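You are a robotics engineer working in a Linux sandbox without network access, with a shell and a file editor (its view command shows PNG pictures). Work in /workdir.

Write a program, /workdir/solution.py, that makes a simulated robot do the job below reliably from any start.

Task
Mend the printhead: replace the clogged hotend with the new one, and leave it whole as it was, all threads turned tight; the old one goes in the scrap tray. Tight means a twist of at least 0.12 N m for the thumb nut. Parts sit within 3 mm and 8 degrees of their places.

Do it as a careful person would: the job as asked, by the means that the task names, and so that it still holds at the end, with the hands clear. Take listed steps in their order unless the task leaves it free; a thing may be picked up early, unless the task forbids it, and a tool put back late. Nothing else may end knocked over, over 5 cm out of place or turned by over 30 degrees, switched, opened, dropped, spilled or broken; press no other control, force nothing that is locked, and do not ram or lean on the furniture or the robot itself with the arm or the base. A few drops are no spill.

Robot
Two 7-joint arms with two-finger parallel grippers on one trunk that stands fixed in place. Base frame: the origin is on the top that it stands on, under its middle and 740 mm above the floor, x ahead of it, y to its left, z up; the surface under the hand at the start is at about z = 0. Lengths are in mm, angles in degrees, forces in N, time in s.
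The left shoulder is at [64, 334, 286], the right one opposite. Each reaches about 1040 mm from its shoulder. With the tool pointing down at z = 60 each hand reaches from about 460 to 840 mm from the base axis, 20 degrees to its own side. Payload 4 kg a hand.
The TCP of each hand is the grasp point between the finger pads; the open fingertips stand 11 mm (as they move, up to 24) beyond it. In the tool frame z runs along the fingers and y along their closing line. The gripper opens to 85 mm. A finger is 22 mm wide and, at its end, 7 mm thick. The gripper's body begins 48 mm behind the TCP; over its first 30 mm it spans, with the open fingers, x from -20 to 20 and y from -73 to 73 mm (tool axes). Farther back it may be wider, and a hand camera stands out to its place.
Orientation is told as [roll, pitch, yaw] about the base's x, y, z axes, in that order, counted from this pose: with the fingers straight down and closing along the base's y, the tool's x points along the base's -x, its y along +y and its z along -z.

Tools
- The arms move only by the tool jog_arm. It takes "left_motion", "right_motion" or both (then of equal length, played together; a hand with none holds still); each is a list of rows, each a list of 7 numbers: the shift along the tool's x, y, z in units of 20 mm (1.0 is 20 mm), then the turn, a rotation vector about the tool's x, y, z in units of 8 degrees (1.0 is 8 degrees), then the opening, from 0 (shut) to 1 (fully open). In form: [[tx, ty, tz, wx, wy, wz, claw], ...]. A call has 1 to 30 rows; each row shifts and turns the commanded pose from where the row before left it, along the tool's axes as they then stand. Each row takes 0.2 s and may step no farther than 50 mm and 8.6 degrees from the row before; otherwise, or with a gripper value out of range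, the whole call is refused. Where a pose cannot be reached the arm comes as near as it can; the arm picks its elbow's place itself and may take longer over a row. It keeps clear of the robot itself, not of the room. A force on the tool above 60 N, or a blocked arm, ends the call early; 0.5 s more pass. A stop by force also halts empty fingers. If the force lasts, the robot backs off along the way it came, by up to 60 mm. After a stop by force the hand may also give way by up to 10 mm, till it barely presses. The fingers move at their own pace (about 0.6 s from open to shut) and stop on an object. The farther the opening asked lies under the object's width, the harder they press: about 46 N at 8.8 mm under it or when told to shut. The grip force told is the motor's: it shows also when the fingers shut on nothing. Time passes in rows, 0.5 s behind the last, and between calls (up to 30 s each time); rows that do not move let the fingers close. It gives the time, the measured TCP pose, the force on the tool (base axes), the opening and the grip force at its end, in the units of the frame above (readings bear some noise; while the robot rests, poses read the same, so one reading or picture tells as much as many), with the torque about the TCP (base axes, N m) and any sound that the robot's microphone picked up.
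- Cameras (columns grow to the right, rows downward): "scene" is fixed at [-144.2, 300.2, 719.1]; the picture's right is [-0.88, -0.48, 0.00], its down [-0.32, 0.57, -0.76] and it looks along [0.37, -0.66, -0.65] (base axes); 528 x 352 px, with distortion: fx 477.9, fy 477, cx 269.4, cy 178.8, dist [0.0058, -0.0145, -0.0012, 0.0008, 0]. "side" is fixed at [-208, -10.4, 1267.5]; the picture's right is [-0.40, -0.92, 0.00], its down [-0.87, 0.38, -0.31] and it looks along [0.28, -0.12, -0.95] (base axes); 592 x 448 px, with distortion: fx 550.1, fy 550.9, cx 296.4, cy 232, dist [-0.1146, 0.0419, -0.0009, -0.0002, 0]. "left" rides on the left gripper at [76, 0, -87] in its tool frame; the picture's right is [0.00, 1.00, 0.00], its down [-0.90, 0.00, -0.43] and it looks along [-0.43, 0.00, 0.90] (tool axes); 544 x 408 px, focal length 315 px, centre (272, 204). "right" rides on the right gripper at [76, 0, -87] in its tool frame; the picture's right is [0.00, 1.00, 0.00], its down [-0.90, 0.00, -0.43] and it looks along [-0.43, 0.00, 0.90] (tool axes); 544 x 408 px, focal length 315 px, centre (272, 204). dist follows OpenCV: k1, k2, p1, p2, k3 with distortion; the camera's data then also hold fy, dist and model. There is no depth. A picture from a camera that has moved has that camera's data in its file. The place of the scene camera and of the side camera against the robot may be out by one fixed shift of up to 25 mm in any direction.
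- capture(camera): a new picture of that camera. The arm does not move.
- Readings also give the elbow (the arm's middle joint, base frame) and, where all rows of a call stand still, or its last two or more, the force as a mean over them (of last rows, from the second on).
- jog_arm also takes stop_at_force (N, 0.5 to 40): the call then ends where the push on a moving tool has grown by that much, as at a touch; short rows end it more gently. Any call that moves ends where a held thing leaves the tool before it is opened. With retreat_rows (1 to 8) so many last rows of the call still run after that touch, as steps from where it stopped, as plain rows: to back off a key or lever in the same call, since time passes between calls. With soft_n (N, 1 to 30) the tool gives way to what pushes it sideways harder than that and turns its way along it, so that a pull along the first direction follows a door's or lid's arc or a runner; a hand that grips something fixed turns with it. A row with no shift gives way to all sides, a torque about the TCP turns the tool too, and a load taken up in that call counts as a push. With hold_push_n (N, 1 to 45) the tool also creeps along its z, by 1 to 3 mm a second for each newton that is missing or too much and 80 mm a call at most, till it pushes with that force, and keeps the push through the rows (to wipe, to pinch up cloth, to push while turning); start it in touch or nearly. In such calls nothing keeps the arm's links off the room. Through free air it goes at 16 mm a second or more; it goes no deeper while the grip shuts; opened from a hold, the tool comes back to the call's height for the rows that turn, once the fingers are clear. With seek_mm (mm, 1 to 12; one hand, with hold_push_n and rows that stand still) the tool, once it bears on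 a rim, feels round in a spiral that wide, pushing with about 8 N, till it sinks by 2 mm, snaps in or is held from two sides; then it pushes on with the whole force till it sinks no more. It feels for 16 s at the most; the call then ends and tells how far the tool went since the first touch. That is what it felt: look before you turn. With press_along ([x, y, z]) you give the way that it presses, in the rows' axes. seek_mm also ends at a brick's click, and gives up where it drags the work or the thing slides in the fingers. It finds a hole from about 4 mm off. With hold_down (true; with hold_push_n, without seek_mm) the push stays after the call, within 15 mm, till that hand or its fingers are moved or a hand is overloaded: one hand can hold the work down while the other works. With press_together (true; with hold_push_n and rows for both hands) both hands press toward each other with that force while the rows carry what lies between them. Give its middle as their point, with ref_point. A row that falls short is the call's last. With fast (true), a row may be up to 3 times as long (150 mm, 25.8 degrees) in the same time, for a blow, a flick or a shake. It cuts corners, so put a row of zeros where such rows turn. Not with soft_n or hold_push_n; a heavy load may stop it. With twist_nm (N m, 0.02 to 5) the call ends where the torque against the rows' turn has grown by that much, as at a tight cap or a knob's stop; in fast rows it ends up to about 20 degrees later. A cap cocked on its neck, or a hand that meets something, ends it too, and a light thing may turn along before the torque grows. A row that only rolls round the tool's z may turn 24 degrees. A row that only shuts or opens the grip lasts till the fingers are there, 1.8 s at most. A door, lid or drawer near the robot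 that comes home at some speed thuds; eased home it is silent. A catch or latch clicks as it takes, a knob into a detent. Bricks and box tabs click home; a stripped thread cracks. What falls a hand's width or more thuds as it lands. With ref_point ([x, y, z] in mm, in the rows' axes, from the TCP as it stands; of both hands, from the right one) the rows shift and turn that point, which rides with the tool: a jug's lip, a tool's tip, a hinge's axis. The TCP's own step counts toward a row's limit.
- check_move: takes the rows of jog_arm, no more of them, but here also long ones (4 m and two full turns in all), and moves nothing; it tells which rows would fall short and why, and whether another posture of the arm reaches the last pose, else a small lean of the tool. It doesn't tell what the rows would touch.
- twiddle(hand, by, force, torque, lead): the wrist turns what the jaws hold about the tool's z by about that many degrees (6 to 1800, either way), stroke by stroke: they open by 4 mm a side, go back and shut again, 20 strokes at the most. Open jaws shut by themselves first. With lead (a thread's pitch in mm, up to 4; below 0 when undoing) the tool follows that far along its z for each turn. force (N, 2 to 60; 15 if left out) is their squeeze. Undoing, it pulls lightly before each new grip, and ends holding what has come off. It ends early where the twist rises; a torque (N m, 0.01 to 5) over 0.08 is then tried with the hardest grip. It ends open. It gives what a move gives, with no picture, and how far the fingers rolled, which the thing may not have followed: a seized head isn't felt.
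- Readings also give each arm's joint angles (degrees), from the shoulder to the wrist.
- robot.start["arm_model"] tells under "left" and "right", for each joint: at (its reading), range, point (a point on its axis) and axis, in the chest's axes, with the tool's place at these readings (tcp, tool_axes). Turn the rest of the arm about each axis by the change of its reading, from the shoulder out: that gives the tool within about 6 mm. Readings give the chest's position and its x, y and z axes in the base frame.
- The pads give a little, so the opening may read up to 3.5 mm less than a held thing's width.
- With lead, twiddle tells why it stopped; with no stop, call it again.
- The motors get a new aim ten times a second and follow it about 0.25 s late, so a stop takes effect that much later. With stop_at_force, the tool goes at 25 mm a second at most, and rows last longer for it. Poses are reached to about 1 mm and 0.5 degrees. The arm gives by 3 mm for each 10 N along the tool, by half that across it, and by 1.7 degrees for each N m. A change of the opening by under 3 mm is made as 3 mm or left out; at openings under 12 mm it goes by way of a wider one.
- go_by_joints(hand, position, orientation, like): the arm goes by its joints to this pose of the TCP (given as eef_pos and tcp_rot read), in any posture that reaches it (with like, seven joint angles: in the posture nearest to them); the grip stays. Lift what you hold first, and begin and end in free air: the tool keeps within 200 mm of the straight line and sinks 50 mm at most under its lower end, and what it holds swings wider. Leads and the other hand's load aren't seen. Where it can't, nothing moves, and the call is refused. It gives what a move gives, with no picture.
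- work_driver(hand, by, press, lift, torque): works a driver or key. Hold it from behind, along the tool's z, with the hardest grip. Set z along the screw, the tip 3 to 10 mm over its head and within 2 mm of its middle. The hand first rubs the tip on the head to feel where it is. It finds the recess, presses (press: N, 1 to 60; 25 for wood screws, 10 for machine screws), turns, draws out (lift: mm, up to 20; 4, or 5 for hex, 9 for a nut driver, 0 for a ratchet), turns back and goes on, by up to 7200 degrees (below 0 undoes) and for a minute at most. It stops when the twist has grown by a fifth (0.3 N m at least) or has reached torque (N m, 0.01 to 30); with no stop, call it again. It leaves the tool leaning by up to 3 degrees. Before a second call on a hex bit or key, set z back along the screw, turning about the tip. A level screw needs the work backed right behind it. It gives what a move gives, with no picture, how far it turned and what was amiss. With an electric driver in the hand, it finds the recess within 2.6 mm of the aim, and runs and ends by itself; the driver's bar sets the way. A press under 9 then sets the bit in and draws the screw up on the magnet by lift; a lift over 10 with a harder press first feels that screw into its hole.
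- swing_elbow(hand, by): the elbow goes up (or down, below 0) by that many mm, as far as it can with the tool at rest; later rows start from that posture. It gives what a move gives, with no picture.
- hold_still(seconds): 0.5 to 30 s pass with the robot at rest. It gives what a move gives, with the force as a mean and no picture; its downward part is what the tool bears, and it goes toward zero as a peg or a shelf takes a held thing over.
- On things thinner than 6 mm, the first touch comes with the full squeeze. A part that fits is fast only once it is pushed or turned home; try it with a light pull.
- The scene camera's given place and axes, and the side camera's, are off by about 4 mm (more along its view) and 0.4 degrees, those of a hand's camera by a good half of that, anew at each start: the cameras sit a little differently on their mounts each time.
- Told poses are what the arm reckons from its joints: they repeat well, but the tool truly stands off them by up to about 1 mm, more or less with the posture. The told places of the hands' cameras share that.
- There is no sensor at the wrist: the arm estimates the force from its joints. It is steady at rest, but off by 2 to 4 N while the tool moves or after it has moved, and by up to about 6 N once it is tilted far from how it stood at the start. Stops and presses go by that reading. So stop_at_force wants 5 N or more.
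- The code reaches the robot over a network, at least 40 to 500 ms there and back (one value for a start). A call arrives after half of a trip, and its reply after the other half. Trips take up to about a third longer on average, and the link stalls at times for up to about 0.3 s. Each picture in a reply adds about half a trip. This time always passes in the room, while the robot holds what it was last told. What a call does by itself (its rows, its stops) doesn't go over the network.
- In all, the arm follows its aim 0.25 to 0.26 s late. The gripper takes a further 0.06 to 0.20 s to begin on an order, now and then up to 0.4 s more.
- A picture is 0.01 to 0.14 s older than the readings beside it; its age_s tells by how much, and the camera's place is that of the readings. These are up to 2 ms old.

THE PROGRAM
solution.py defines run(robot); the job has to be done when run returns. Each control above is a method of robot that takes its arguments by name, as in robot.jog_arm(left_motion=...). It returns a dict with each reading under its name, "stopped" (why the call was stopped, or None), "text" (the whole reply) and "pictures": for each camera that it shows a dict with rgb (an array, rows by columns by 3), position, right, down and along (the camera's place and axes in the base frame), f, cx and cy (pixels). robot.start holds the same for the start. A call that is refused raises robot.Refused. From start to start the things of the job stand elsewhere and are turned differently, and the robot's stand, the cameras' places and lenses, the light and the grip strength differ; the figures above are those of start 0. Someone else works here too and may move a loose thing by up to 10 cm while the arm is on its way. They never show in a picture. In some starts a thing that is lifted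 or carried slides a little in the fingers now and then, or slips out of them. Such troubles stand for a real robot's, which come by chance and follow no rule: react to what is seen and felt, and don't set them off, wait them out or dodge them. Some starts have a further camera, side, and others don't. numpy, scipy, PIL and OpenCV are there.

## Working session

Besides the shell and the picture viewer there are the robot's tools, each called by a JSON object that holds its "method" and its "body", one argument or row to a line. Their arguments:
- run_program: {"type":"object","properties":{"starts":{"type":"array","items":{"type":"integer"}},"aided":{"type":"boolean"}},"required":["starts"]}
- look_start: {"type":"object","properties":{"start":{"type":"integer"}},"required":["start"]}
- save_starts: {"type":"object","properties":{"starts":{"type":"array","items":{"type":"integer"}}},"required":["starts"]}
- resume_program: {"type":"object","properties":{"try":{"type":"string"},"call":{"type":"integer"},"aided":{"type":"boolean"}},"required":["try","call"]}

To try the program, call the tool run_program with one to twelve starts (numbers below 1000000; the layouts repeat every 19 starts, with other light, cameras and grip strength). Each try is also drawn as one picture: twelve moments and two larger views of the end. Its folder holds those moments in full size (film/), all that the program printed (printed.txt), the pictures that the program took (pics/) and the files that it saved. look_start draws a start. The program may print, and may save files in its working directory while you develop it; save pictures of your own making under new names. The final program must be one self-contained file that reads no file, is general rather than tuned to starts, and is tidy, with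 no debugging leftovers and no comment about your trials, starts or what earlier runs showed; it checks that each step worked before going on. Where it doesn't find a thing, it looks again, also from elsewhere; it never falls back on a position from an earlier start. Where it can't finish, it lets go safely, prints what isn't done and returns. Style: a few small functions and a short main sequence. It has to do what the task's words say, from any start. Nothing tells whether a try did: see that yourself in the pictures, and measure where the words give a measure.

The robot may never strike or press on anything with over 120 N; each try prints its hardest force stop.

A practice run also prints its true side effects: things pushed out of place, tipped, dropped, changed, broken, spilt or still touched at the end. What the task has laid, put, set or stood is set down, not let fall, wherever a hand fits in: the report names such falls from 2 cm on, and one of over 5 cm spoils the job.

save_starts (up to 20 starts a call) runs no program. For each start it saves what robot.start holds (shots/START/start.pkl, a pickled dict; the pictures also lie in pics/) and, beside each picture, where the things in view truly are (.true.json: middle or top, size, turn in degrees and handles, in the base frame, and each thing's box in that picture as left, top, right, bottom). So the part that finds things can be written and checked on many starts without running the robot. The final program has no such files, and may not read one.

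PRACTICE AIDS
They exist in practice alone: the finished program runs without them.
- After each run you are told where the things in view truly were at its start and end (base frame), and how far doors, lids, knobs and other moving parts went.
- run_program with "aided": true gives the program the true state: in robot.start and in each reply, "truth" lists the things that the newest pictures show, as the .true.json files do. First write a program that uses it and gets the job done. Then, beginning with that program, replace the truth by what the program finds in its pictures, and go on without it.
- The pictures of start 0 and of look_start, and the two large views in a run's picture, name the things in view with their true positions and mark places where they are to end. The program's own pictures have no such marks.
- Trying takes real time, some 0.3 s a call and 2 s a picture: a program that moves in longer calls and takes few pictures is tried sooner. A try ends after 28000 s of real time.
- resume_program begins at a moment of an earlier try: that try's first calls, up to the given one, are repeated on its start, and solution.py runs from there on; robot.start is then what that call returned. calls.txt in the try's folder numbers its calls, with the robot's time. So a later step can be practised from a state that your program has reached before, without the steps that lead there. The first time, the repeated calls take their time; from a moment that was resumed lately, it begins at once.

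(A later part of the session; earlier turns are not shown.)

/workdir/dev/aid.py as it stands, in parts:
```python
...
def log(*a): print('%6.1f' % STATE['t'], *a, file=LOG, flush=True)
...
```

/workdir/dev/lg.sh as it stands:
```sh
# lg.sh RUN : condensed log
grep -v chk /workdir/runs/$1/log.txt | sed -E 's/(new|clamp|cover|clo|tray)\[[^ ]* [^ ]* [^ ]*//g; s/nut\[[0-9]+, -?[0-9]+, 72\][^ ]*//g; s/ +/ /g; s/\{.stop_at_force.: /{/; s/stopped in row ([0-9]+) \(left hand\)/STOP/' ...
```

{"method": "run_program", "body": {
  "starts": [69,71,91,100,102,105,107,109,111,112,113,118],
  "aided": true
}}

```text
start 69: the program ran to its end; ended at 1634 s after 1128 calls; force stops 0; side effects: none; picture: runs/021_start69/film.png
truly, at the start (base frame, mm): new hotend middle [141.0, -564.0, 7.0], turned 17.0 degrees; fan cover middle [170.0, -300.0, 61.0], turned -90.0 degrees; thumb nut middle [170.0, -266.0, 72.0], turned -90.0 degrees; thumb nut middle [170.0, -334.0, 72.0], turned -90.0 degrees; clogged hotend middle [158.0, -300.0, 43.0], turned -90.0 degrees; scrap top [266.0, -465.0, 4.0], turned -47.0 degrees; tape measure middle [520.0, 0.0, 33.0], turned 82.0 degrees; leaflet middle [485.0, -326.0, 133.0], turned -88.0 degrees; scrap tray middle [266.0, -465.0, 11.0], turned -47.0 degrees; parts rest middle [183.0, -183.0, 6.0], turned -80.0 degrees
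truly, at the end (base frame, mm): new hotend middle [159.0, -301.0, 43.0], turned -90.0 degrees; hotend clamp middle [170.0, -300.0, 52.0], turned -90.0 degrees; fan cover middle [170.0, -299.0, 61.0], turned -89.0 degrees; thumb nut middle [170.0, -266.0, 73.0], turned 94.0 degrees; thumb nut middle [170.0, -334.0, 72.0], turned -101.0 degrees; clogged hotend middle [265.0, -467.0, 11.0], turned -1.0 degrees; scrap top [266.0, -465.0, 4.0], turned -47.0 degrees; black plug middle [170.0, 259.0, 6.0], turned -90.0 degrees
trying again: the new hotend does not go down into its place
trying again: no place suits this hold on the new hotend

start 71: the program ran to its end; ended at 1522 s after 991 calls; force stops 0; side effects: none; picture: runs/021_start71/film.png
truly, at the start (base frame, mm): new hotend middle [31.0, -541.0, 7.0], turned -134.0 degrees; fan cover middle [170.0, -300.0, 61.0], turned -90.0 degrees; thumb nut middle [170.0, -266.0, 72.0], turned -90.0 degrees; thumb nut middle [170.0, -334.0, 72.0], turned -90.0 degrees; clogged hotend middle [158.0, -300.0, 43.0], turned -90.0 degrees; scrap top [298.0, -440.0, 4.0], turned 113.0 degrees; leaflet middle [482.0, -350.0, 133.0], turned -89.0 degrees; scrap tray middle [298.0, -440.0, 11.0], turned 113.0 degrees; tape measure middle [520.0, 0.0, 33.0], turned 82.0 degrees; parts rest middle [259.0, -156.0, 6.0], turned -76.0 degrees
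truly, at the end (base frame, mm): new hotend middle [159.0, -300.0, 43.0], turned -90.0 degrees; hotend clamp middle [170.0, -301.0, 52.0], turned -90.0 degrees; fan cover middle [171.0, -301.0, 61.0], turned -90.0 degrees; thumb nut middle [170.0, -266.0, 73.0], turned 59.0 degrees; thumb nut middle [170.0, -334.0, 72.0], turned -169.0 degrees; clogged hotend middle [289.0, -425.0, 11.0], turned -22.0 degrees; scrap top [298.0, -440.0, 4.0], turned 113.0 degrees; black plug middle [170.0, 211.0, 6.0], turned -90.0 degrees; black lead middle [49.0, 235.0, 3.0]

start 91: the program ran to its end; ended at 963 s after 720 calls; force stops 0; side effects: none; picture: runs/021_start91/film.png
truly, at the start (base frame, mm): new hotend middle [-2.0, -231.0, 7.0], turned 163.0 degrees; fan cover middle [120.0, -50.0, 61.0], turned -90.0 degrees; thumb nut middle [120.0, -16.0, 72.0], turned -90.0 degrees; thumb nut middle [120.0, -84.0, 72.0], turned -90.0 degrees; scrap top [176.0, -289.0, 4.0], turned -79.0 degrees; leaflet middle [373.0, -25.0, 133.0], turned -98.0 degrees
truly, at the end (base frame, mm): new hotend middle [108.0, -50.0, 43.0], turned -90.0 degrees; hotend clamp middle [119.0, -50.0, 52.0], turned -90.0 degrees; fan cover middle [121.0, -49.0, 61.0], turned -90.0 degrees; thumb nut middle [120.0, -16.0, 73.0], turned -29.0 degrees; thumb nut middle [120.0, -84.0, 72.0], turned -8.0 degrees; clogged hotend middle [175.0, -289.0, 11.0], turned -80.0 degrees; scrap top [176.0, -290.0, 4.0], turned -79.0 degrees; parts rest middle [122.0, 154.0, 6.0], turned -54.0 degrees; leaflet middle [373.0, -25.0, 133.0], turned -98.0 degrees; tape measure middle [470.0, 250.0, 33.0], turned 82.0 degrees
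trying again: the new hotend is not in the fingers

start 100: the program ran to its end; ended at 1109 s after 647 calls; force stops 0; side effects: none; picture: runs/021_start100/film.png
truly, at the start (base frame, mm): new hotend middle [56.0, -130.0, 7.0], turned -94.0 degrees; fan cover middle [170.0, -100.0, 61.0], turned -90.0 degrees; thumb nut middle [170.0, -66.0, 72.0], turned -90.0 degrees; thumb nut middle [170.0, -134.0, 72.0], turned -90.0 degrees; clogged hotend middle [158.0, -100.0, 43.0], turned -90.0 degrees; scrap top [195.0, -277.0, 4.0], turned -109.0 degrees; leaflet middle [446.0, -200.0, 133.0], turned -97.0 degrees; tape measure middle [520.0, 200.0, 33.0], turned 82.0 degrees; scrap tray middle [195.0, -277.0, 11.0], turned -109.0 degrees
truly, at the end (base frame, mm): new hotend middle [159.0, -100.0, 43.0], turned -90.0 degrees; fan cover middle [170.0, -101.0, 61.0], turned -90.0 degrees; thumb nut middle [170.0, -66.0, 73.0], turned 144.0 degrees; thumb nut middle [170.0, -134.0, 72.0], turned -12.0 degrees; clogged hotend middle [195.0, -278.0, 11.0], turned -19.0 degrees; scrap top [195.0, -277.0, 4.0], turned -109.0 degrees; parts rest middle [249.0, 103.0, 6.0], turned -101.0 degrees; black plug middle [170.0, 411.0, 6.0], turned -90.0 degrees

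start 102: the program ran to its end; ended at 1606 s after 1012 calls; force stops 0; side effects: none; picture: runs/021_start102/film.png
truly, at the start (base frame, mm): new hotend middle [66.0, -590.0, 7.0], turned 110.0 degrees; fan cover middle [170.0, -300.0, 61.0], turned -90.0 degrees; thumb nut middle [170.0, -266.0, 72.0], turned -90.0 degrees; thumb nut middle [170.0, -334.0, 72.0], turned -90.0 degrees; clogged hotend middle [158.0, -300.0, 43.0], turned -90.0 degrees; scrap top [220.0, -494.0, 4.0], turned 82.0 degrees; leaflet middle [465.0, -355.0, 133.0], turned -75.0 degrees; tape measure middle [520.0, 0.0, 33.0], turned 82.0 degrees; scrap tray middle [220.0, -494.0, 11.0], turned 82.0 degrees
truly, at the end (base frame, mm): new hotend middle [159.0, -300.0, 43.0], turned -90.0 degrees; hotend clamp middle [170.0, -301.0, 52.0], turned -89.0 degrees; fan cover middle [171.0, -300.0, 61.0], turned -90.0 degrees; thumb nut middle [170.0, -266.0, 73.0], turned 58.0 degrees; thumb nut middle [170.0, -334.0, 72.0], turned -95.0 degrees; clogged hotend middle [222.0, -475.0, 11.0], turned -7.0 degrees; scrap top [220.0, -495.0, 4.0], turned 82.0 degrees; scrap tray middle [220.0, -495.0, 11.0], turned 82.0 degrees; black lead middle [49.0, 235.0, 3.0]
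trying again: the hotend clamp is not in the fingers

start 105: the program ran to its end; ended at 1103 s after 688 calls; force stops 0; side effects: none; picture: runs/021_start105/film.png
truly, at the start (base frame, mm): new hotend middle [69.0, -165.0, 7.0], turned -95.0 degrees; fan cover middle [170.0, -100.0, 61.0], turned -90.0 degrees; thumb nut middle [170.0, -66.0, 72.0], turned -90.0 degrees; thumb nut middle [170.0, -134.0, 72.0], turned -90.0 degrees; clogged hotend middle [158.0, -100.0, 43.0], turned -90.0 degrees; scrap top [243.0, -268.0, 4.0], turned -121.0 degrees; leaflet middle [488.0, -154.0, 133.0], turned -95.0 degrees; tape measure middle [520.0, 200.0, 33.0], turned 82.0 degrees; parts rest middle [267.0, 52.0, 6.0], turned -63.0 degrees
truly, at the end (base frame, mm): new hotend middle [158.0, -100.0, 43.0], turned -90.0 degrees; hotend clamp middle [171.0, -100.0, 53.0], turned -90.0 degrees; fan cover middle [171.0, -99.0, 61.0], turned -90.0 degrees; thumb nut middle [170.0, -66.0, 73.0], turned 149.0 degrees; thumb nut middle [170.0, -134.0, 72.0], turned -8.0 degrees; clogged hotend middle [243.0, -267.0, 11.0], turned -31.0 degrees; scrap top [243.0, -268.0, 4.0], turned -121.0 degrees; parts rest middle [267.0, 52.0, 6.0], turned -63.0 degrees
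trying again: the new hotend is not in the fingers

start 107: the program ran to its end; ended at 1488 s after 960 calls; force stops 0; side effects: none; picture: runs/021_start107/film.png
truly, at the start (base frame, mm): new hotend middle [141.0, -564.0, 7.0], turned 17.0 degrees; fan cover middle [170.0, -300.0, 61.0], turned -90.0 degrees; thumb nut middle [170.0, -266.0, 72.0], turned -90.0 degrees; thumb nut middle [170.0, -334.0, 72.0], turned -90.0 degrees; clogged hotend middle [158.0, -300.0, 43.0], turned -90.0 degrees; scrap top [266.0, -465.0, 4.0], turned -47.0 degrees; leaflet middle [485.0, -326.0, 133.0], turned -88.0 degrees; scrap tray middle [266.0, -465.0, 11.0], turned -47.0 degrees; tape measure middle [520.0, 0.0, 33.0], turned 82.0 degrees; parts rest middle [183.0, -183.0, 6.0], turned -80.0 degrees
truly, at the end (base frame, mm): new hotend middle [159.0, -300.0, 43.0], turned -91.0 degrees; hotend clamp middle [170.0, -300.0, 52.0], turned -91.0 degrees; fan cover middle [171.0, -301.0, 61.0], turned -90.0 degrees; thumb nut middle [170.0, -266.0, 72.0], turned -64.0 degrees; thumb nut middle [170.0, -334.0, 72.0], turned -80.0 degrees; clogged hotend middle [265.0, -464.0, 11.0], turned -1.0 degrees; scrap top [266.0, -466.0, 4.0], turned -47.0 degrees; black lead middle [49.0, 235.0, 3.0]

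start 109: the program ran to its end; ended at 796 s after 579 calls; force stops 0; side effects: none; picture: runs/021_start109/film.png
truly, at the start (base frame, mm): new hotend middle [31.0, -541.0, 7.0], turned -134.0 degrees; fan cover middle [170.0, -300.0, 61.0], turned -90.0 degrees; thumb nut middle [170.0, -266.0, 72.0], turned -90.0 degrees; thumb nut middle [170.0, -334.0, 72.0], turned -90.0 degrees; clogged hotend middle [158.0, -300.0, 43.0], turned -90.0 degrees; scrap top [298.0, -440.0, 4.0], turned 113.0 degrees; leaflet middle [482.0, -350.0, 133.0], turned -89.0 degrees; tape measure middle [520.0, 0.0, 33.0], turned 82.0 degrees; scrap tray middle [298.0, -440.0, 11.0], turned 113.0 degrees; parts rest middle [259.0, -156.0, 6.0], turned -76.0 degrees
truly, at the end (base frame, mm): new hotend middle [31.0, -541.0, 7.0], turned -134.0 degrees; hotend clamp middle [296.0, -44.0, 3.0], turned -90.0 degrees; fan cover middle [196.0, -65.0, 6.0], turned -90.0 degrees; thumb nut middle [320.0, -276.0, 6.0], turned -5.0 degrees; thumb nut middle [132.0, -136.0, 6.0], turned -27.0 degrees; clogged hotend middle [306.0, -463.0, 11.0], turned 22.0 degrees; scrap top [299.0, -441.0, 4.0], turned 113.0 degrees; black plug middle [170.0, 211.0, 6.0], turned -90.0 degrees; black plug middle [170.0, 259.0, 6.0], turned -90.0 degrees; black lead middle [49.0, 235.0, 3.0]
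trying again: the clogged hotend is not in the fingers
trying again: the clogged hotend is not where it should be
Stopped: the clogged hotend is out of reach. Not done: put the clogged hotend in the scrap tray; put on the new hotend; put on the hotend clamp; put on the fan cover; put on the left thumb nut; put on the right thumb nut; run down the left thumb nut; tighten the right thumb nut; tighten the left thumb nut; tighten the right thumb nut; stand clear.

start 111: the program ran to its end; ended at 933 s after 676 calls; force stops 0; side effects: none; picture: runs/021_start111/film.png
truly, at the start (base frame, mm): new hotend middle [0.0, -209.0, 7.0], turned 65.0 degrees; fan cover middle [170.0, -100.0, 61.0], turned -90.0 degrees; thumb nut middle [170.0, -66.0, 72.0], turned -90.0 degrees; thumb nut middle [170.0, -134.0, 72.0], turned -90.0 degrees; clogged hotend middle [158.0, -100.0, 43.0], turned -90.0 degrees; scrap top [181.0, -256.0, 4.0], turned -81.0 degrees; leaflet middle [467.0, -143.0, 133.0], turned -105.0 degrees; tape measure middle [520.0, 200.0, 33.0], turned 82.0 degrees
truly, at the end (base frame, mm): new hotend middle [159.0, -100.0, 43.0], turned -90.0 degrees; fan cover middle [171.0, -100.0, 61.0], turned -90.0 degrees; thumb nut middle [170.0, -66.0, 73.0], turned 144.0 degrees; thumb nut middle [170.0, -134.0, 72.0], turned -17.0 degrees; clogged hotend middle [181.0, -254.0, 11.0], turned -36.0 degrees; scrap top [181.0, -256.0, 4.0], turned -81.0 degrees; black plug middle [170.0, 411.0, 6.0], turned -90.0 degrees; parts rest middle [186.0, 32.0, 6.0], turned -110.0 degrees

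start 112: the program ran to its end; ended at 1685 s after 1178 calls; force stops 0; side effects: none; picture: runs/021_start112/film.png
truly, at the start (base frame, mm): new hotend middle [3.0, -434.0, 7.0], turned 171.0 degrees; fan cover middle [170.0, -300.0, 61.0], turned -90.0 degrees; thumb nut middle [170.0, -266.0, 72.0], turned -90.0 degrees; thumb nut middle [170.0, -334.0, 72.0], turned -90.0 degrees; clogged hotend middle [158.0, -300.0, 43.0], turned -90.0 degrees; scrap top [216.0, -538.0, 4.0], turned -105.0 degrees; tape measure middle [520.0, 0.0, 33.0], turned 82.0 degrees; leaflet middle [436.0, -354.0, 133.0], turned -90.0 degrees; scrap tray middle [216.0, -538.0, 11.0], turned -105.0 degrees
truly, at the end (base frame, mm): new hotend middle [158.0, -300.0, 43.0], turned -90.0 degrees; hotend clamp middle [170.0, -299.0, 53.0], turned -90.0 degrees; fan cover middle [170.0, -299.0, 61.0], turned -90.0 degrees; thumb nut middle [170.0, -266.0, 73.0], turned 51.0 degrees; thumb nut middle [170.0, -334.0, 72.0], turned -119.0 degrees; clogged hotend middle [217.0, -538.0, 11.0], turned -105.0 degrees; scrap top [216.0, -538.0, 4.0], turned -105.0 degrees; black plug middle [170.0, 259.0, 6.0], turned -90.0 degrees; scrap tray middle [216.0, -538.0, 11.0], turned -105.0 degrees; black lead middle [49.0, 235.0, 3.0]
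trying again: the fingers met something beside the clogged hotend
trying again: the clogged hotend is not where it should be

start 113: the program ran to its end; ended at 1120 s after 709 calls; force stops 0; side effects: none; picture: runs/021_start113/film.png
truly, at the start (base frame, mm): new hotend middle [155.0, -289.0, 7.0], turned -166.0 degrees; hotend clamp middle [170.0, -100.0, 52.0], turned -90.0 degrees; fan cover middle [170.0, -100.0, 61.0], turned -90.0 degrees; thumb nut middle [170.0, -66.0, 72.0], turned -90.0 degrees; thumb nut middle [170.0, -134.0, 72.0], turned -90.0 degrees; clogged hotend middle [158.0, -100.0, 43.0], turned -90.0 degrees; scrap top [260.0, -281.0, 4.0], turned -73.0 degrees; leaflet middle [481.0, -163.0, 133.0], turned -92.0 degrees; tape measure middle [520.0, 200.0, 33.0], turned 82.0 degrees; scrap tray middle [260.0, -281.0, 11.0], turned -73.0 degrees; parts rest middle [259.0, 80.0, 6.0], turned -125.0 degrees
truly, at the end (base frame, mm): new hotend middle [159.0, -100.0, 43.0], turned -90.0 degrees; hotend clamp middle [170.0, -100.0, 52.0], turned -90.0 degrees; fan cover middle [171.0, -101.0, 61.0], turned -90.0 degrees; thumb nut middle [170.0, -66.0, 72.0], turned 94.0 degrees; thumb nut middle [170.0, -134.0, 72.0], turned 72.0 degrees; clogged hotend middle [260.0, -283.0, 11.0], turned 152.0 degrees; scrap top [261.0, -282.0, 4.0], turned -73.0 degrees; parts rest middle [259.0, 80.0, 6.0], turned -125.0 degrees
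trying again: the right thumb nut is not where it should be
trying again: the right thumb nut is not where it should be

start 118: the program ran to its end; ended at 1488 s after 1040 calls; force stops 0; side effects: none; picture: runs/021_start118/film.png
truly, at the start (base frame, mm): new hotend middle [241.0, -589.0, 7.0], turned -69.0 degrees; hotend clamp middle [170.0, -300.0, 52.0], turned -90.0 degrees; fan cover middle [170.0, -300.0, 61.0], turned -90.0 degrees; thumb nut middle [170.0, -266.0, 72.0], turned -90.0 degrees; thumb nut middle [170.0, -334.0, 72.0], turned -90.0 degrees; clogged hotend middle [158.0, -300.0, 43.0], turned -90.0 degrees; scrap top [298.0, -430.0, 4.0], turned 4.0 degrees; tape measure middle [520.0, 0.0, 33.0], turned 82.0 degrees; leaflet middle [503.0, -329.0, 133.0], turned -89.0 degrees; scrap tray middle [298.0, -430.0, 11.0], turned 4.0 degrees; parts rest middle [213.0, -153.0, 6.0], turned -106.0 degrees
truly, at the end (base frame, mm): new hotend middle [159.0, -300.0, 43.0], turned -90.0 degrees; hotend clamp middle [170.0, -301.0, 53.0], turned -90.0 degrees; fan cover middle [170.0, -300.0, 61.0], turned -90.0 degrees; thumb nut middle [170.0, -266.0, 73.0], turned 73.0 degrees; thumb nut middle [170.0, -334.0, 72.0], turned 170.0 degrees; clogged hotend middle [297.0, -430.0, 11.0], turned 49.0 degrees; scrap top [298.0, -430.0, 4.0], turned 4.0 degrees; black plug middle [170.0, 211.0, 6.0], turned -90.0 degrees; black plug middle [170.0, 259.0, 6.0], turned -90.0 degrees; black lead middle [49.0, 235.0, 3.0]
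```

```bash
cd /workdir; grep -v chk runs/021_start109/log.txt | awk '/> bring clogged/{c=1} c' | sed -E 's/ +/ /g; s/\{.stop_at_force.: /{/; s/stopped in row ([0-9]+) \((left|right) hand\)/STOP/; s/(new|clamp|cover|nut)\[[^ ]* [^ ]* [^ ]*//g' | cut -c1-175 | grep -v "jog . 1 \[" | head -70
```

```text
 675.6 > bring clogged hotend tray_places 
 675.6 > pick clogged hotend (7.5 0.0 31.7 y0.0 t22) (7.5 0.0 31.7 y0.0 t22) 
 679.7 jog l 13 [178.2, -300.6, 126.1] [-0.2, -21.8, -179.5] g 28.9 0.0 F [-0.1, -0.6, 1.6] T -0.08 q [65, 61, -11, 43, -10, 82, -70] 
 681.4 pic 16     clo[158, -300, 43]/-90/0 tray[298, -440, 11]/113/0
 681.4 confirm clogged hotend (169.0 -300.3 36.0 y0.5 t0) moved 0.5 like 0.94 err [-1. -0.3 0. ] 0.5
 685.1 jog l 10 {8} [176.7, -300.4, 80.1] [0.0, -21.9, -179.7] g 28.9 0.1 F [0.6, -0.3, 0.9] T 0.27 q [65, 64, -11, 46, -10, 77, -68] 
 687.0 jog l 6 {7} [176.9, -300.8, 68.1] [0.1, -21.9, -179.7] g 28.9 0.1 F [1.3, 0.2, 0.8] T 0.19 q [65, 64, -11, 46, -10, 76, -68] 
 690.2 jog l 12 {9} [177.1, -300.5, 98.8] [0.2, -21.9, -179.3] g 0.0 39.2 F [-0.9, -0.9, -0.1] T -0.13 q [65, 62, -11, 46, -10, 78, -69] STOP: the held thing left the tool; th
 690.2 < pick !! the clogged hotend is not in the fingers |     clo[158, -300, 43]/-90/0 tray[298, -440, 11]/113/0
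 690.2 > recover clogged hotend 
 690.2 > back_off 
 692.2 > search clogged hotend 
 694.6 jog l 5 [179.0, -300.5, 189.8] [-0.1, -0.2, 179.9] g 28.1 0.1 F [-0.7, -0.3, 0.8] T 0.15 q [78, 52, -2, 46, 1, 81, -80] 
 696.6 pic 17     clo[158, -300, 43]/-90/0 tray[298, -440, 11]/113/0
 700.0 jog l 11 [210.2, -310.8, 189.4] [-0.2, -0.1, 89.8] g 60.1 0.0 F [-0.6, -0.3, 1.3] T -0.11 q [71, 56, -18, 39, 15, 85, 7] 
 701.6 pic 18      clo[158, -300, 43]/-90/0 tray[298, -440, 11]/113/0
 701.6 spot clogged hotend True (169.2 -300.2 36.0 y-179.7 t0) 2 err [-0.8 -0.2 0. ] 0.3 head (169.3 -300.0 0.0 y0.3 t0)
 701.6 > search scrap tray 
 701.6 spot scrap tray False (297.9 -439.5 0.0 y112.8 t0) 0 head (169.3 -300.0 0.0 y0.3 t0)
 708.3 jog l 20 [239.9, -130.5, 329.3] [0.0, -0.1, 179.9] g 60.1 0.0 F [0.0, 0.5, 0.6] T 0.0 q [65, 25, -4, 69, 1, 85, -69] 
 710.2 pic 19      clo[158, -300, 43]/-90/0
 712.1 jog l 4 [119.5, -129.8, 330.1] [0.1, 0.1, 179.9] g 84.8 0.1 F [-0.5, 0.3, 0.3] T -0.14 q [77, 21, -7, 75, 2, 82, -84] 
 713.8 pic 20     clo[158, -300, 43]/-90/0
 716.9 jog l 10 [309.9, 100.5, 330.6] [0.1, 0.0, 179.9] g 84.8 0.0 F [-0.7, 0.0, 0.3] T -0.2 q [45, 4, 3, 97, 0, 77, -41] 
 718.6 pic 21      clo[158, -300, 43]/-90/0
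 718.6 spot scrap tray True (298.3 -441.4 0.0 y112.1 t0) 3 head (169.3 -300.0 0.0 y0.3 t0)
 718.6 > pick clogged hotend (-7.5 0.0 31.7 y0.0 t22) (-7.5 0.0 31.7 y0.0 t22) 
 726.9 jog l 30 [184.7, -236.8, 124.8] [0.3, 22.0, 2.5] g 29.6 0.2 F [-0.9, -0.8, 0.7] T 0.01 q [49, 57, -40, 63, 12, 72, 97] 
 727.9 jog l 2 [177.0, -300.1, 125.2] [0.3, 22.0, 0.3] g 29.6 0.0 F [-1.5, -1.4, 1.5] T -0.06 q [58, 65, -39, 42, 13, 83, 99] 
 729.5 pic 22     clo[158, -300, 43]/-90/0 tray[298, -440, 11]/113/0
 729.5 confirm clogged hotend (170.0 -300.2 36.0 y-179.6 t0) moved 0.8 like 0.81 err [-0. -0.2 0. ] 0.4
 733.3 jog l 10 {8} [177.0, -299.9, 79.4] [0.1, 22.1, 0.3] g 29.6 0.0 F [-0.3, -0.3, 1.1] T 0.29 q [57, 68, -38, 45, 14, 77, 99] 
 735.2 jog l 6 {7} [176.6, -299.9, 67.4] [0.1, 22.1, 0.3] g 29.1 0.0 F [-1.0, -0.3, 0.3] T 0.11 q [57, 69, -38, 46, 14, 76, 100] 
 739.2 jog l 12 {9} [176.7, -300.0, 125.0] [0.1, 22.0, 0.2] g 22.1 48.7 F [0.7, -0.7, 1.3] T -0.23 q [58, 65, -39, 42, 13, 82, 99] 
 740.0 jog l 1 {8} [176.4, -300.0, 124.3] [0.1, 22.1, 0.2] g 22.1 48.5 F [0.7, -0.8, 1.1] T -0.21 q [58, 65, -39, 42, 13, 82, 99] 
 740.9 > put tray_places 
 740.9 > set_down (302.8 -452.5 4.0 y-67.9 t0) 
 745.1 jog l 15 [299.6, -446.6, 124.0] [-0.1, 22.1, 112.1] g 22.1 49.0 F [-0.3, 1.9, 1.4] T 0.0 q [71, 66, -7, 31, 10, 60, -9] 
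 746.7 pic 23     clo[307, -464, 98]/22/4 tray[298, -440, 11]/113/0
 746.7 confirm scrap tray (296.9 -439.9 0.0 y113.2 t0) moved 2.0 like 0.68 err [0.5 1. 0. ] 0.2
 751.1 jog l 17 {8} [299.1, -445.7, 43.5] [-0.2, 22.1, 111.9] g 22.1 48.7 F [-0.7, -1.6, 1.1] T 0.29 q [71, 70, -6, 37, 10, 50, -10] 
 753.4 jog l 6 {7} [299.4, -446.7, 37.4] [-0.2, 22.4, 111.9] g 22.1 49.1 F [0.1, -1.4, 1.1] T 0.09 q [71, 71, -6, 37, 10, 49, -10] STOP: the force on the tool changed by as mu
 755.8 jog l 3 [299.5, -446.3, 124.9] [0.3, 22.0, 112.1] g 28.9 0.1 F [-0.1, 0.6, 0.6] T -0.17 q [71, 66, -7, 31, 9, 60, -8] 
 757.0 pic 24     clo[306, -463, 11]/22/0 tray[299, -441, 11]/113/0
 757.0 confirm FAILED clogged hotend (302.8 -452.5 4.0 y-67.9 t0) seen None like 0.08
 757.0 < put !! the clogged hotend is not where it should be |     clo[306, -463, 11]/22/0 tray[299, -441, 11]/113/0
 757.0 > recover clogged hotend 
 757.0 > back_off 
 758.1 > search clogged hotend 
 758.1 spot clogged hotend False (302.8 -452.5 4.0 y-67.9 t0) 0 head (169.3 -300.0 0.0 y0.3 t0)
 764.0 jog l 23 [241.0, -130.7, 332.3] [-0.4, -0.4, -179.9] g 28.9 0.0 F [-1.8, -0.4, -0.3] T -0.19 q [71, 25, 5, 68, -2, 86, -66] 
 767.5 pic 25      clo[306, -463, 11]/22/0
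 769.3 jog l 4 [119.2, -129.9, 330.1] [0.0, 0.2, -179.9] g 85.3 0.1 F [-0.3, 1.2, 1.8] T -0.26 q [84, 21, 2, 76, 0, 82, -82] 
 770.9 pic 26     clo[306, -463, 11]/22/0
 774.0 jog l 10 [309.6, 101.8, 329.6] [0.1, 0.0, -179.9] g 85.3 0.1 F [-0.4, -0.7, 0.3] T -0.17 q [53, 3, 12, 98, 0, 77, -41] 
 775.8 pic 27      clo[306, -463, 11]/22/0
 775.8 spot clogged hotend True (-17.6 -32.0 0.0 y-146.6 t0) 3 err [508.8 138.6 -4. ] -78.6 head (169.3 -300.0 0.0 y0.3 t0)
 775.8 > search scrap tray 
 775.8 spot scrap tray False (296.9 -439.9 0.0 y113.2 t0) 0 head (169.3 -300.0 0.0 y0.3 t0)
 780.8 jog l 8 [239.3, -129.6, 329.8] [-0.1, 0.1, -180.0] g 85.3 0.1 F [-1.0, -0.2, 1.7] T 0.0 q [73, 25, 7, 69, -3, 85, -66] 
 782.5 pic 28      clo[306, -463, 11]/22/0
 784.2 jog l 4 [119.3, -129.7, 330.4] [0.1, 0.2, -179.9] g 85.3 0.0 F [-1.8, 0.1, 1.5] T 0.08 q [85, 21, 4, 76, -1, 82, -81] 
 785.9 pic 29     clo[306, -463, 11]/22/0
 789.0 jog l 10 [309.6, 101.1, 330.3] [0.1, 0.0, -179.9] g 85.3 0.1 F [-1.0, 0.6, 0.3] T -0.09 q [55, 3, 14, 98, -1, 77, -41] 
 790.6 pic 30      clo[306, -463, 11]/22/0
 790.6 spot scrap tray True (299.0 -441.3 0.0 y112.6 t0) 3 head (169.3 -300.0 0.0 y0.3 t0)
 790.6 < bring !! the clogged hotend is out of reach |      clo[306, -463, 11]/22/0
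 790.6 > let_go 
 790.6 > back_off 
 794.9 jog l 7 [249.2, 230.9, 389.5] [0.2, 0.1, -179.9] g 85.3 0.0 F [-1.3, 0.2, 0.4] T -0.12 q [55, -15, 19, 103, 5, 91, -37] 
```

```bash
cd /workdir && cat > dev/mh.sh <<'EOF'
# mh.sh RUN [before] [after]: log round the first mishap
grep -v chk /workdir/runs/$1/log.txt | sed -E 's/ +/ /g; s/\{.stop_at_force.: /{/; s/stopped in row ([0-9]+) \((left|right) hand\)/STOP/; s/: the force on the tool.*//; s/ T -?[0-9.]+ q.*\] / /' | grep -v "jog . 1 \[" | grep -m${4:-1} -B${2:-12} -A${3:-6} '!!' | sed -E "s/(${5:-tray})\[[^ ]* [^ ]* [^ ]*//g; s/ +/ /g" | cut -c1-150
EOF
sh dev/mh.sh 021_start69 22 12 1 'tray|nut|cover|clamp|clo'; echo; sh dev/mh.sh 021_start112 10 8 2 'tray|nut|cover|clamp|new'; echo; sh dev/mh.sh 021_start113 9 6 2 'tray|cover|clamp|new|clo'
```

```text
 792.4 jog r 24 [57.6, -580.8, 328.4] [-0.6, -0.1, 90.0] g 28.9 0.1 F [2.7, -1.4, 0.4] 
 798.9 go_ r 0 {'hand': 'right'} [-76.8, -650.3, 266.4] [-1.8, 3.6, 9.9] g 85.1 0.1 F [2.0, -1.8, 2.0] 
 798.9 > pick new hotend (2.8 0.0 30.6 y0.0 t8) (2.8 0.0 30.6 y0.0 t8) 
 805.3 jog l 22 [293.0, -163.5, 125.6] [0.0, -7.8, -73.1] g 28.9 0.0 F [0.1, 1.2, 0.9] 
 807.9 pic 21 new[300, -176, 7]/17/0 
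 807.9 confirm new hotend (296.7 -167.1 0.0 y106.5 t0) moved 2.6 like 1.00 err [-2.5 0.5 0. ] -0.5
 813.2 jog l 17 {8} [296.3, -164.0, 41.8] [0.0, -7.8, -73.7] g 28.9 0.1 F [-1.0, 0.6, 0.7] 
 815.0 jog l 6 {7} [296.4, -164.2, 29.9] [0.0, -7.8, -73.7] g 28.9 0.1 F [-0.6, 1.4, 0.1] 
 820.6 jog l 19 {9} [296.6, -164.3, 124.7] [0.0, -7.8, -73.7] g 21.8 38.6 F [-0.2, 0.8, -1.6] 
 821.4 jog l 1 {8} [296.6, -164.3, 124.3] [-0.1, -7.8, -73.7] g 21.8 38.3 F [-0.3, 0.9, -1.5] 
 822.3 > put seat_places 
 822.3 > set_down (169.3 -300.4 36.0 y0.3 t0) 
 826.1 jog l 13 [172.1, -299.1, 123.9] [0.1, -8.0, -179.8] g 21.8 39.0 F [0.3, 1.5, -2.3] 
 829.9 jog l 11 {8} [172.2, -299.5, 73.5] [0.3, -8.0, -179.7] g 21.8 38.6 F [0.7, 0.4, -0.3] 
 831.4 jog l 6 {7} [172.3, -300.3, 72.8] [0.3, -8.0, -179.7] g 21.8 39.2 F [1.1, 0.5, 0.2] STOP
 842.9 jog l 3 {'hold_push_n': 8, 'seek_mm': 3} [171.3, -300.4, 68.8] [-0.2, -9.1, -179.8] g 21.8 39.1 F [-1.7, 0.4, 0.0] STOP: it sank and bears agai
 843.7 jog l 1 {8} [170.9, -300.7, 69.0] [0.0, -8.3, -179.9] g 21.8 39.1 F [-3.3, 1.3, -0.1] 
 845.2 jog l 4 {7} [170.9, -300.7, 69.0] [0.0, -8.3, -179.8] g 21.8 39.1 F [-3.7, 1.4, 0.0] STOP
 852.7 jog l 3 {'hold_push_n': 8, 'seek_mm': 3} [170.1, -299.0, 69.5] [1.2, -7.0, 179.9] g 21.8 39.1 F [-0.4, 0.1, -0.6] STOP: it sank and bears again
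 853.5 jog l 1 {8} [171.1, -299.7, 69.1] [0.0, -8.1, -179.5] g 21.8 38.3 F [0.2, 1.0, -0.7] 
 855.1 jog l 4 {7} [170.7, -300.6, 69.1] [0.0, -8.1, -179.5] g 21.8 38.8 F [-0.3, 1.9, 0.7] STOP
 862.1 jog l 3 {'hold_push_n': 8, 'seek_mm': 3} [169.5, -299.1, 69.3] [1.0, -7.0, -179.9] g 21.8 39.0 F [-0.9, -0.7, -0.1] STOP: it sank and bears aga
 862.1 < set_down !! the new hotend does not go down into its place | new[157, -299, 43]/-90/4 
 862.1 < put !! the new hotend does not go down into its place | new[157, -299, 43]/-90/4 
 862.1 > recover new hotend 
 862.1 > back_off 
 863.2 jog l 2 [169.9, -298.3, 125.5] [1.3, -7.2, -180.0] g 21.8 39.2 F [0.2, 0.5, -1.1] 
 863.2 > put free_places 
 863.2 > set_down (296.0 -164.0 0.0 y16.5 t0) 
 865.8 jog l 6 [298.5, -162.6, 124.4] [0.1, -8.5, -163.6] g 21.8 39.2 F [-0.8, 0.9, -1.3] 
 870.9 jog l 18 {8} [298.3, -163.2, 36.0] [0.0, -8.4, -163.6] g 21.8 38.9 F [-0.4, 0.0, 0.7] 
 872.6 jog l 6 {7} [299.4, -163.2, 32.7] [0.0, -8.3, -163.6] g 21.8 38.8 F [-0.3, 0.2, 0.7] STOP
 875.5 jog l 3 [298.6, -162.8, 125.2] [0.1, -8.3, -163.6] g 28.9 0.1 F [-0.8, 1.0, -0.8] 
 876.5 pic 22 new[287, -167, 7]/-74/0 
 876.5 confirm new hotend (297.4 -164.0 0.0 y16.0 t0) moved 1.4 like 1.00 err [-1.2 0. 0. ] 0.0

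 679.3 pic 15 clo[158, -300, 43]/-90/0 
 679.3 confirm hotend clamp (300.0 -64.0 0.0 y90.4 t0) moved 0.0 like 0.91 err [ 0. -0. 0.] 0.4
 679.3 > bring clogged hotend tray_places 
 679.3 > pick clogged hotend (0.0 0.0 29.4 y0.0 t0) (0.0 0.0 29.4 y0.0 t0) 
 686.4 jog l 25 [169.3, -299.6, 124.6] [0.0, 0.0, -179.6] g 28.9 0.1 F [-0.2, 1.5, -1.0] 
 688.0 pic 16 clo[158, -300, 43]/-90/0 
 688.0 confirm clogged hotend (168.9 -300.1 36.0 y0.5 t0) moved 1.0 like 0.92 err [-1.1 -0.1 0. ] 0.5
 690.1 jog l 10 {8} [167.8, -299.1, 120.0] [0.0, 0.0, -179.6] g 28.9 0.1 F [0.6, 1.2, -1.6] 
 691.0 jog l 9 {8} [167.8, -299.2, 120.1] [0.0, 0.0, -179.6] g 28.9 0.1 F [0.8, 1.0, -1.3] 
 691.8 jog l 9 {8} [167.8, -299.1, 120.0] [0.0, 0.0, -179.6] g 28.9 0.2 F [0.9, 1.0, -1.5] 
 691.8 < pick !! the fingers met something beside the clogged hotend | clo[158, -300, 43]/-90/0 
 691.8 > recover clogged hotend 
 691.8 > back_off 
 692.6 > search clogged hotend 
 694.3 jog l 3 [178.5, -300.1, 190.8] [0.0, -0.2, 179.8] g 28.9 0.1 F [-0.7, 1.0, -2.2] 
 696.1 pic 17 clo[158, -300, 43]/-90/0 
 699.3 jog l 11 [209.3, -310.0, 189.9] [-0.1, -0.2, 90.0] g 59.8 0.1 F [0.8, 0.2, -2.3] 
 700.9 pic 18 clo[158, -300, 43]/-90/0 
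 700.9 spot clogged hotend True (169.9 -300.1 36.0 y179.7 t0) 2 err [-0.1 -0.1 0. ] -0.3 head (169.9 -300.0 0.0 y0.3 t0)
--
 776.5 jog l 3 [200.8, -63.8, 125.4] [0.0, -0.1, -179.9] g 28.9 0.1 F [0.4, 2.1, -3.0] 
 777.4 pic 25 clo[189, -63, 7]/-90/0 
 777.4 confirm clogged hotend (200.4 -63.5 0.0 y-179.6 t0) moved 0.6 like 0.38 err [-0.6 -0.5 0. ] 0.4
 782.3 jog l 19 [248.9, 231.0, 389.5] [0.1, 0.4, -179.9] g 28.9 0.1 F [-0.9, 1.2, -2.4] 
 789.0 go_ r 0 {'hand': 'right'} [60.0, -580.3, 329.6] [-0.1, 0.2, 90.0] g 85.3 0.0 F [-0.9, 0.1, 1.6] 
 789.0 > pick clogged hotend (0.0 0.0 29.4 y0.0 t0) (0.0 0.0 29.4 y0.0 t0) 
 796.0 jog r 30 [256.9, -107.6, 331.3] [0.0, 0.0, -24.2] g 28.9 0.0 F [0.1, -0.3, 1.1] 
 798.5 jog r 9 [200.6, -62.3, 127.1] [0.3, 0.3, 0.4] g 28.9 0.1 F [-0.6, -1.3, 0.6] 
 801.0 pic 26 clo[189, -63, 7]/-90/0
 801.0 confirm FAILED clogged hotend (200.4 -63.5 0.0 y-179.6 t0) seen None like -0.02
 801.0 < pick !! the clogged hotend is not where it should be | clo[189, -63, 7]/-90/0
 801.0 > recover clogged hotend 
 801.0 > back_off 
 802.0 > search clogged hotend 
 807.8 jog r 24 [210.3, -63.1, 190.6] [0.4, 0.1, 179.8] g 28.9 0.2 F [1.0, 0.2, 0.8] 
 809.8 pic 27 clo[189, -63, 7]/-90/0
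 813.1 jog r 11 [239.9, -153.8, 190.1] [-0.1, -0.1, 89.9] g 59.8 0.0 F [-0.5, 0.6, -0.8] 
 814.7 pic 28 clo[189, -63, 7]/-90/0 
 814.7 spot clogged hotend True (200.9 -62.4 0.0 y-0.1 t0) 2 err [-0.1 0.6 0. ] -0.1 head (169.9 -300.0 0.0 y0.3 t0)

 393.3 jog l 1 {8} [169.6, -133.3, 124.9] [-0.2, -0.2, -22.5] g 17.1 44.9 F [-0.4, -0.1, -1.9] 
 394.3 > put free_places 
 394.3 > set_down (320.0 -100.0 0.0 y30.3 t0) 
 397.1 jog l 5 [320.8, -100.1, 126.2] [-0.3, 0.0, 7.4] g 17.1 44.3 F [2.1, -0.3, -1.3] 
 402.8 jog l 19 {8} [320.3, -100.1, 33.9] [0.0, -0.1, 7.5] g 17.1 44.9 F [0.3, 1.6, -2.6] 
 405.0 jog l 6 {7} [320.5, -100.6, 26.5] [0.0, -0.1, 7.5] g 17.1 44.9 F [1.2, -0.8, -0.4] STOP
 407.8 jog l 3 [319.9, -100.5, 125.0] [-0.1, -0.1, 7.5] g 28.3 0.0 F [0.8, -1.1, -1.6] 
 409.1 pic 11 nut[165, 21, 6]/81/0 nut[321, -101, 6]/112/0 
 409.1 confirm FAILED right thumb nut (320.0 -100.0 0.0 y30.3 t0) seen None like 0.21
 409.1 < put !! the right thumb nut is not where it should be | nut[165, 21, 6]/81/0 nut[321, -101, 6]/112/0 
 409.1 > recover right thumb nut 
 409.1 > back_off 
 410.6 > search right thumb nut 
 416.9 jog l 23 [329.9, -99.3, 190.1] [0.2, -0.1, -179.8] g 28.3 0.1 F [0.4, -3.3, -1.4] 
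 419.4 pic 12 nut[165, 21, 6]/81/0 nut[321, -101, 6]/112/0 
 423.5 jog l 11 [320.0, -108.8, 189.5] [-0.3, 0.3, 89.9] g 60.5 0.1 F [2.1, 0.7, -1.2] 
--
 709.4 jog l 4 {8} [169.4, -65.6, 105.6] [0.0, 0.1, -179.8] g 17.5 44.6 F [-1.4, -0.7, -0.7] 
 711.5 jog l 6 {7} [169.5, -65.9, 98.4] [0.1, 0.1, -179.7] g 17.5 45.5 F [1.8, -0.6, -1.7] STOP
 715.3 pic 30 nut[170, -66, 77]/80/0 nut[321, -194, 6]/117/0 
 715.3 confirm left thumb nut (170.5 -66.2 71.8 y0.3 t0) moved 1.0 like 0.94 err [-0.1 -0.5 -0.2] 0.0
 715.3 > bring right thumb nut seat_places {'fitted': True}
 715.3 > pick right thumb nut (0.0 0.0 26.1 y0.0 t0) (0.0 0.0 26.1 y0.0 t0) 
 718.9 jog l 5 [320.6, -100.9, 123.9] [0.0, -0.1, 179.7] g 28.3 0.0 F [-1.2, 0.2, -2.7] 
 720.9 pic 31 nut[170, -66, 77]/80/0 nut[321, -194, 6]/117/0 
 720.9 confirm FAILED right thumb nut (320.5 -100.9 0.0 y0.0 t0) seen None like 0.00
 720.9 < pick !! the right thumb nut is not where it should be | nut[170, -66, 77]/80/0 nut[321, -194, 6]/117/0 
 720.9 > recover right thumb nut 
 720.9 > back_off 
 722.4 > search right thumb nut 
 724.8 jog l 3 [330.1, -101.1, 190.5] [0.1, -0.1, 179.7] g 28.3 0.1 F [0.3, -1.2, -1.3] 
 727.0 pic 32 nut[170, -66, 77]/80/0 nut[321, -194, 6]/117/0 
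 731.1 jog l 11 [320.9, -110.7, 189.5] [0.0, -0.1, 89.9] g 60.5 0.1 F [-2.0, 0.4, -0.1] 
```

```bash
cd /workdir && cat dev/f7.py | head -30; python dev/f7.py 021_start113:11:321,-101,6:60 021_start69:21:297,-167,7:80 021_start109:17:165,-300,43:60 021_start109:18:165,-300,43:60 021_start109:24:306,-463,11:110 021_start109:25:306,-463,11:60; grep -h "confirm new hotend" runs/01[2-6]_*/log.txt runs/021_*/log.txt | grep " 0.0 y" | sed -E 's/.*err \[ *([-0-9.]+) +([-0-9.]+).*/\1 \2/' | python -c "
import sys,numpy as np
a=np.loadtxt(sys.stdin); print(len(a),a.mean(0),a.std(0),np.sort(a[:,0])[:8],np.sort(a[:,0])[-5:])"
```

```text
import sys,pickle,cv2,numpy as np
sys.path.insert(0,'/workdir/dev'); import sol as S
# usage: run:n:x,y,z:half ...
ims=[]
for a in sys.argv[1:]:
    run,n,p,h=a.split(':'); h=int(h)
    x=pickle.load(open(f'/workdir/runs/{run}/v{int(n):03d}.pkl','rb'))
    v=S.View(x['picture'],x['gap'],x['error']); c=v.pixels(np.array([eval(p)],float))[0]
    im=cv2.getRectSubPix(np.ascontiguousarray(x['picture']['rgb']),(2*h,2*h),tuple(map(float,c)))
    im=cv2.resize(im,(320,320),interpolation=cv2.INTER_CUBIC); cv2.putText(im,run[-2:]+'/'+n,(3,14),0,.5,(255,255,255),1); ims.append(im)
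while len(ims)%4: ims.append(ims[0]*0)
cv2.imwrite('/workdir/v/a.png',np.vstack([np.hstack(ims[i:i+4]) for i in range(0,len(ims),4)])[...,::-1])
60 [-0.64333333  0.11666667] [0.85291005 0.61864547] [-2.5 -2.1 -2.  -1.8 -1.8 -1.6 -1.6 -1.5] [0.6 0.7 0.7 1.2 1.3]
```

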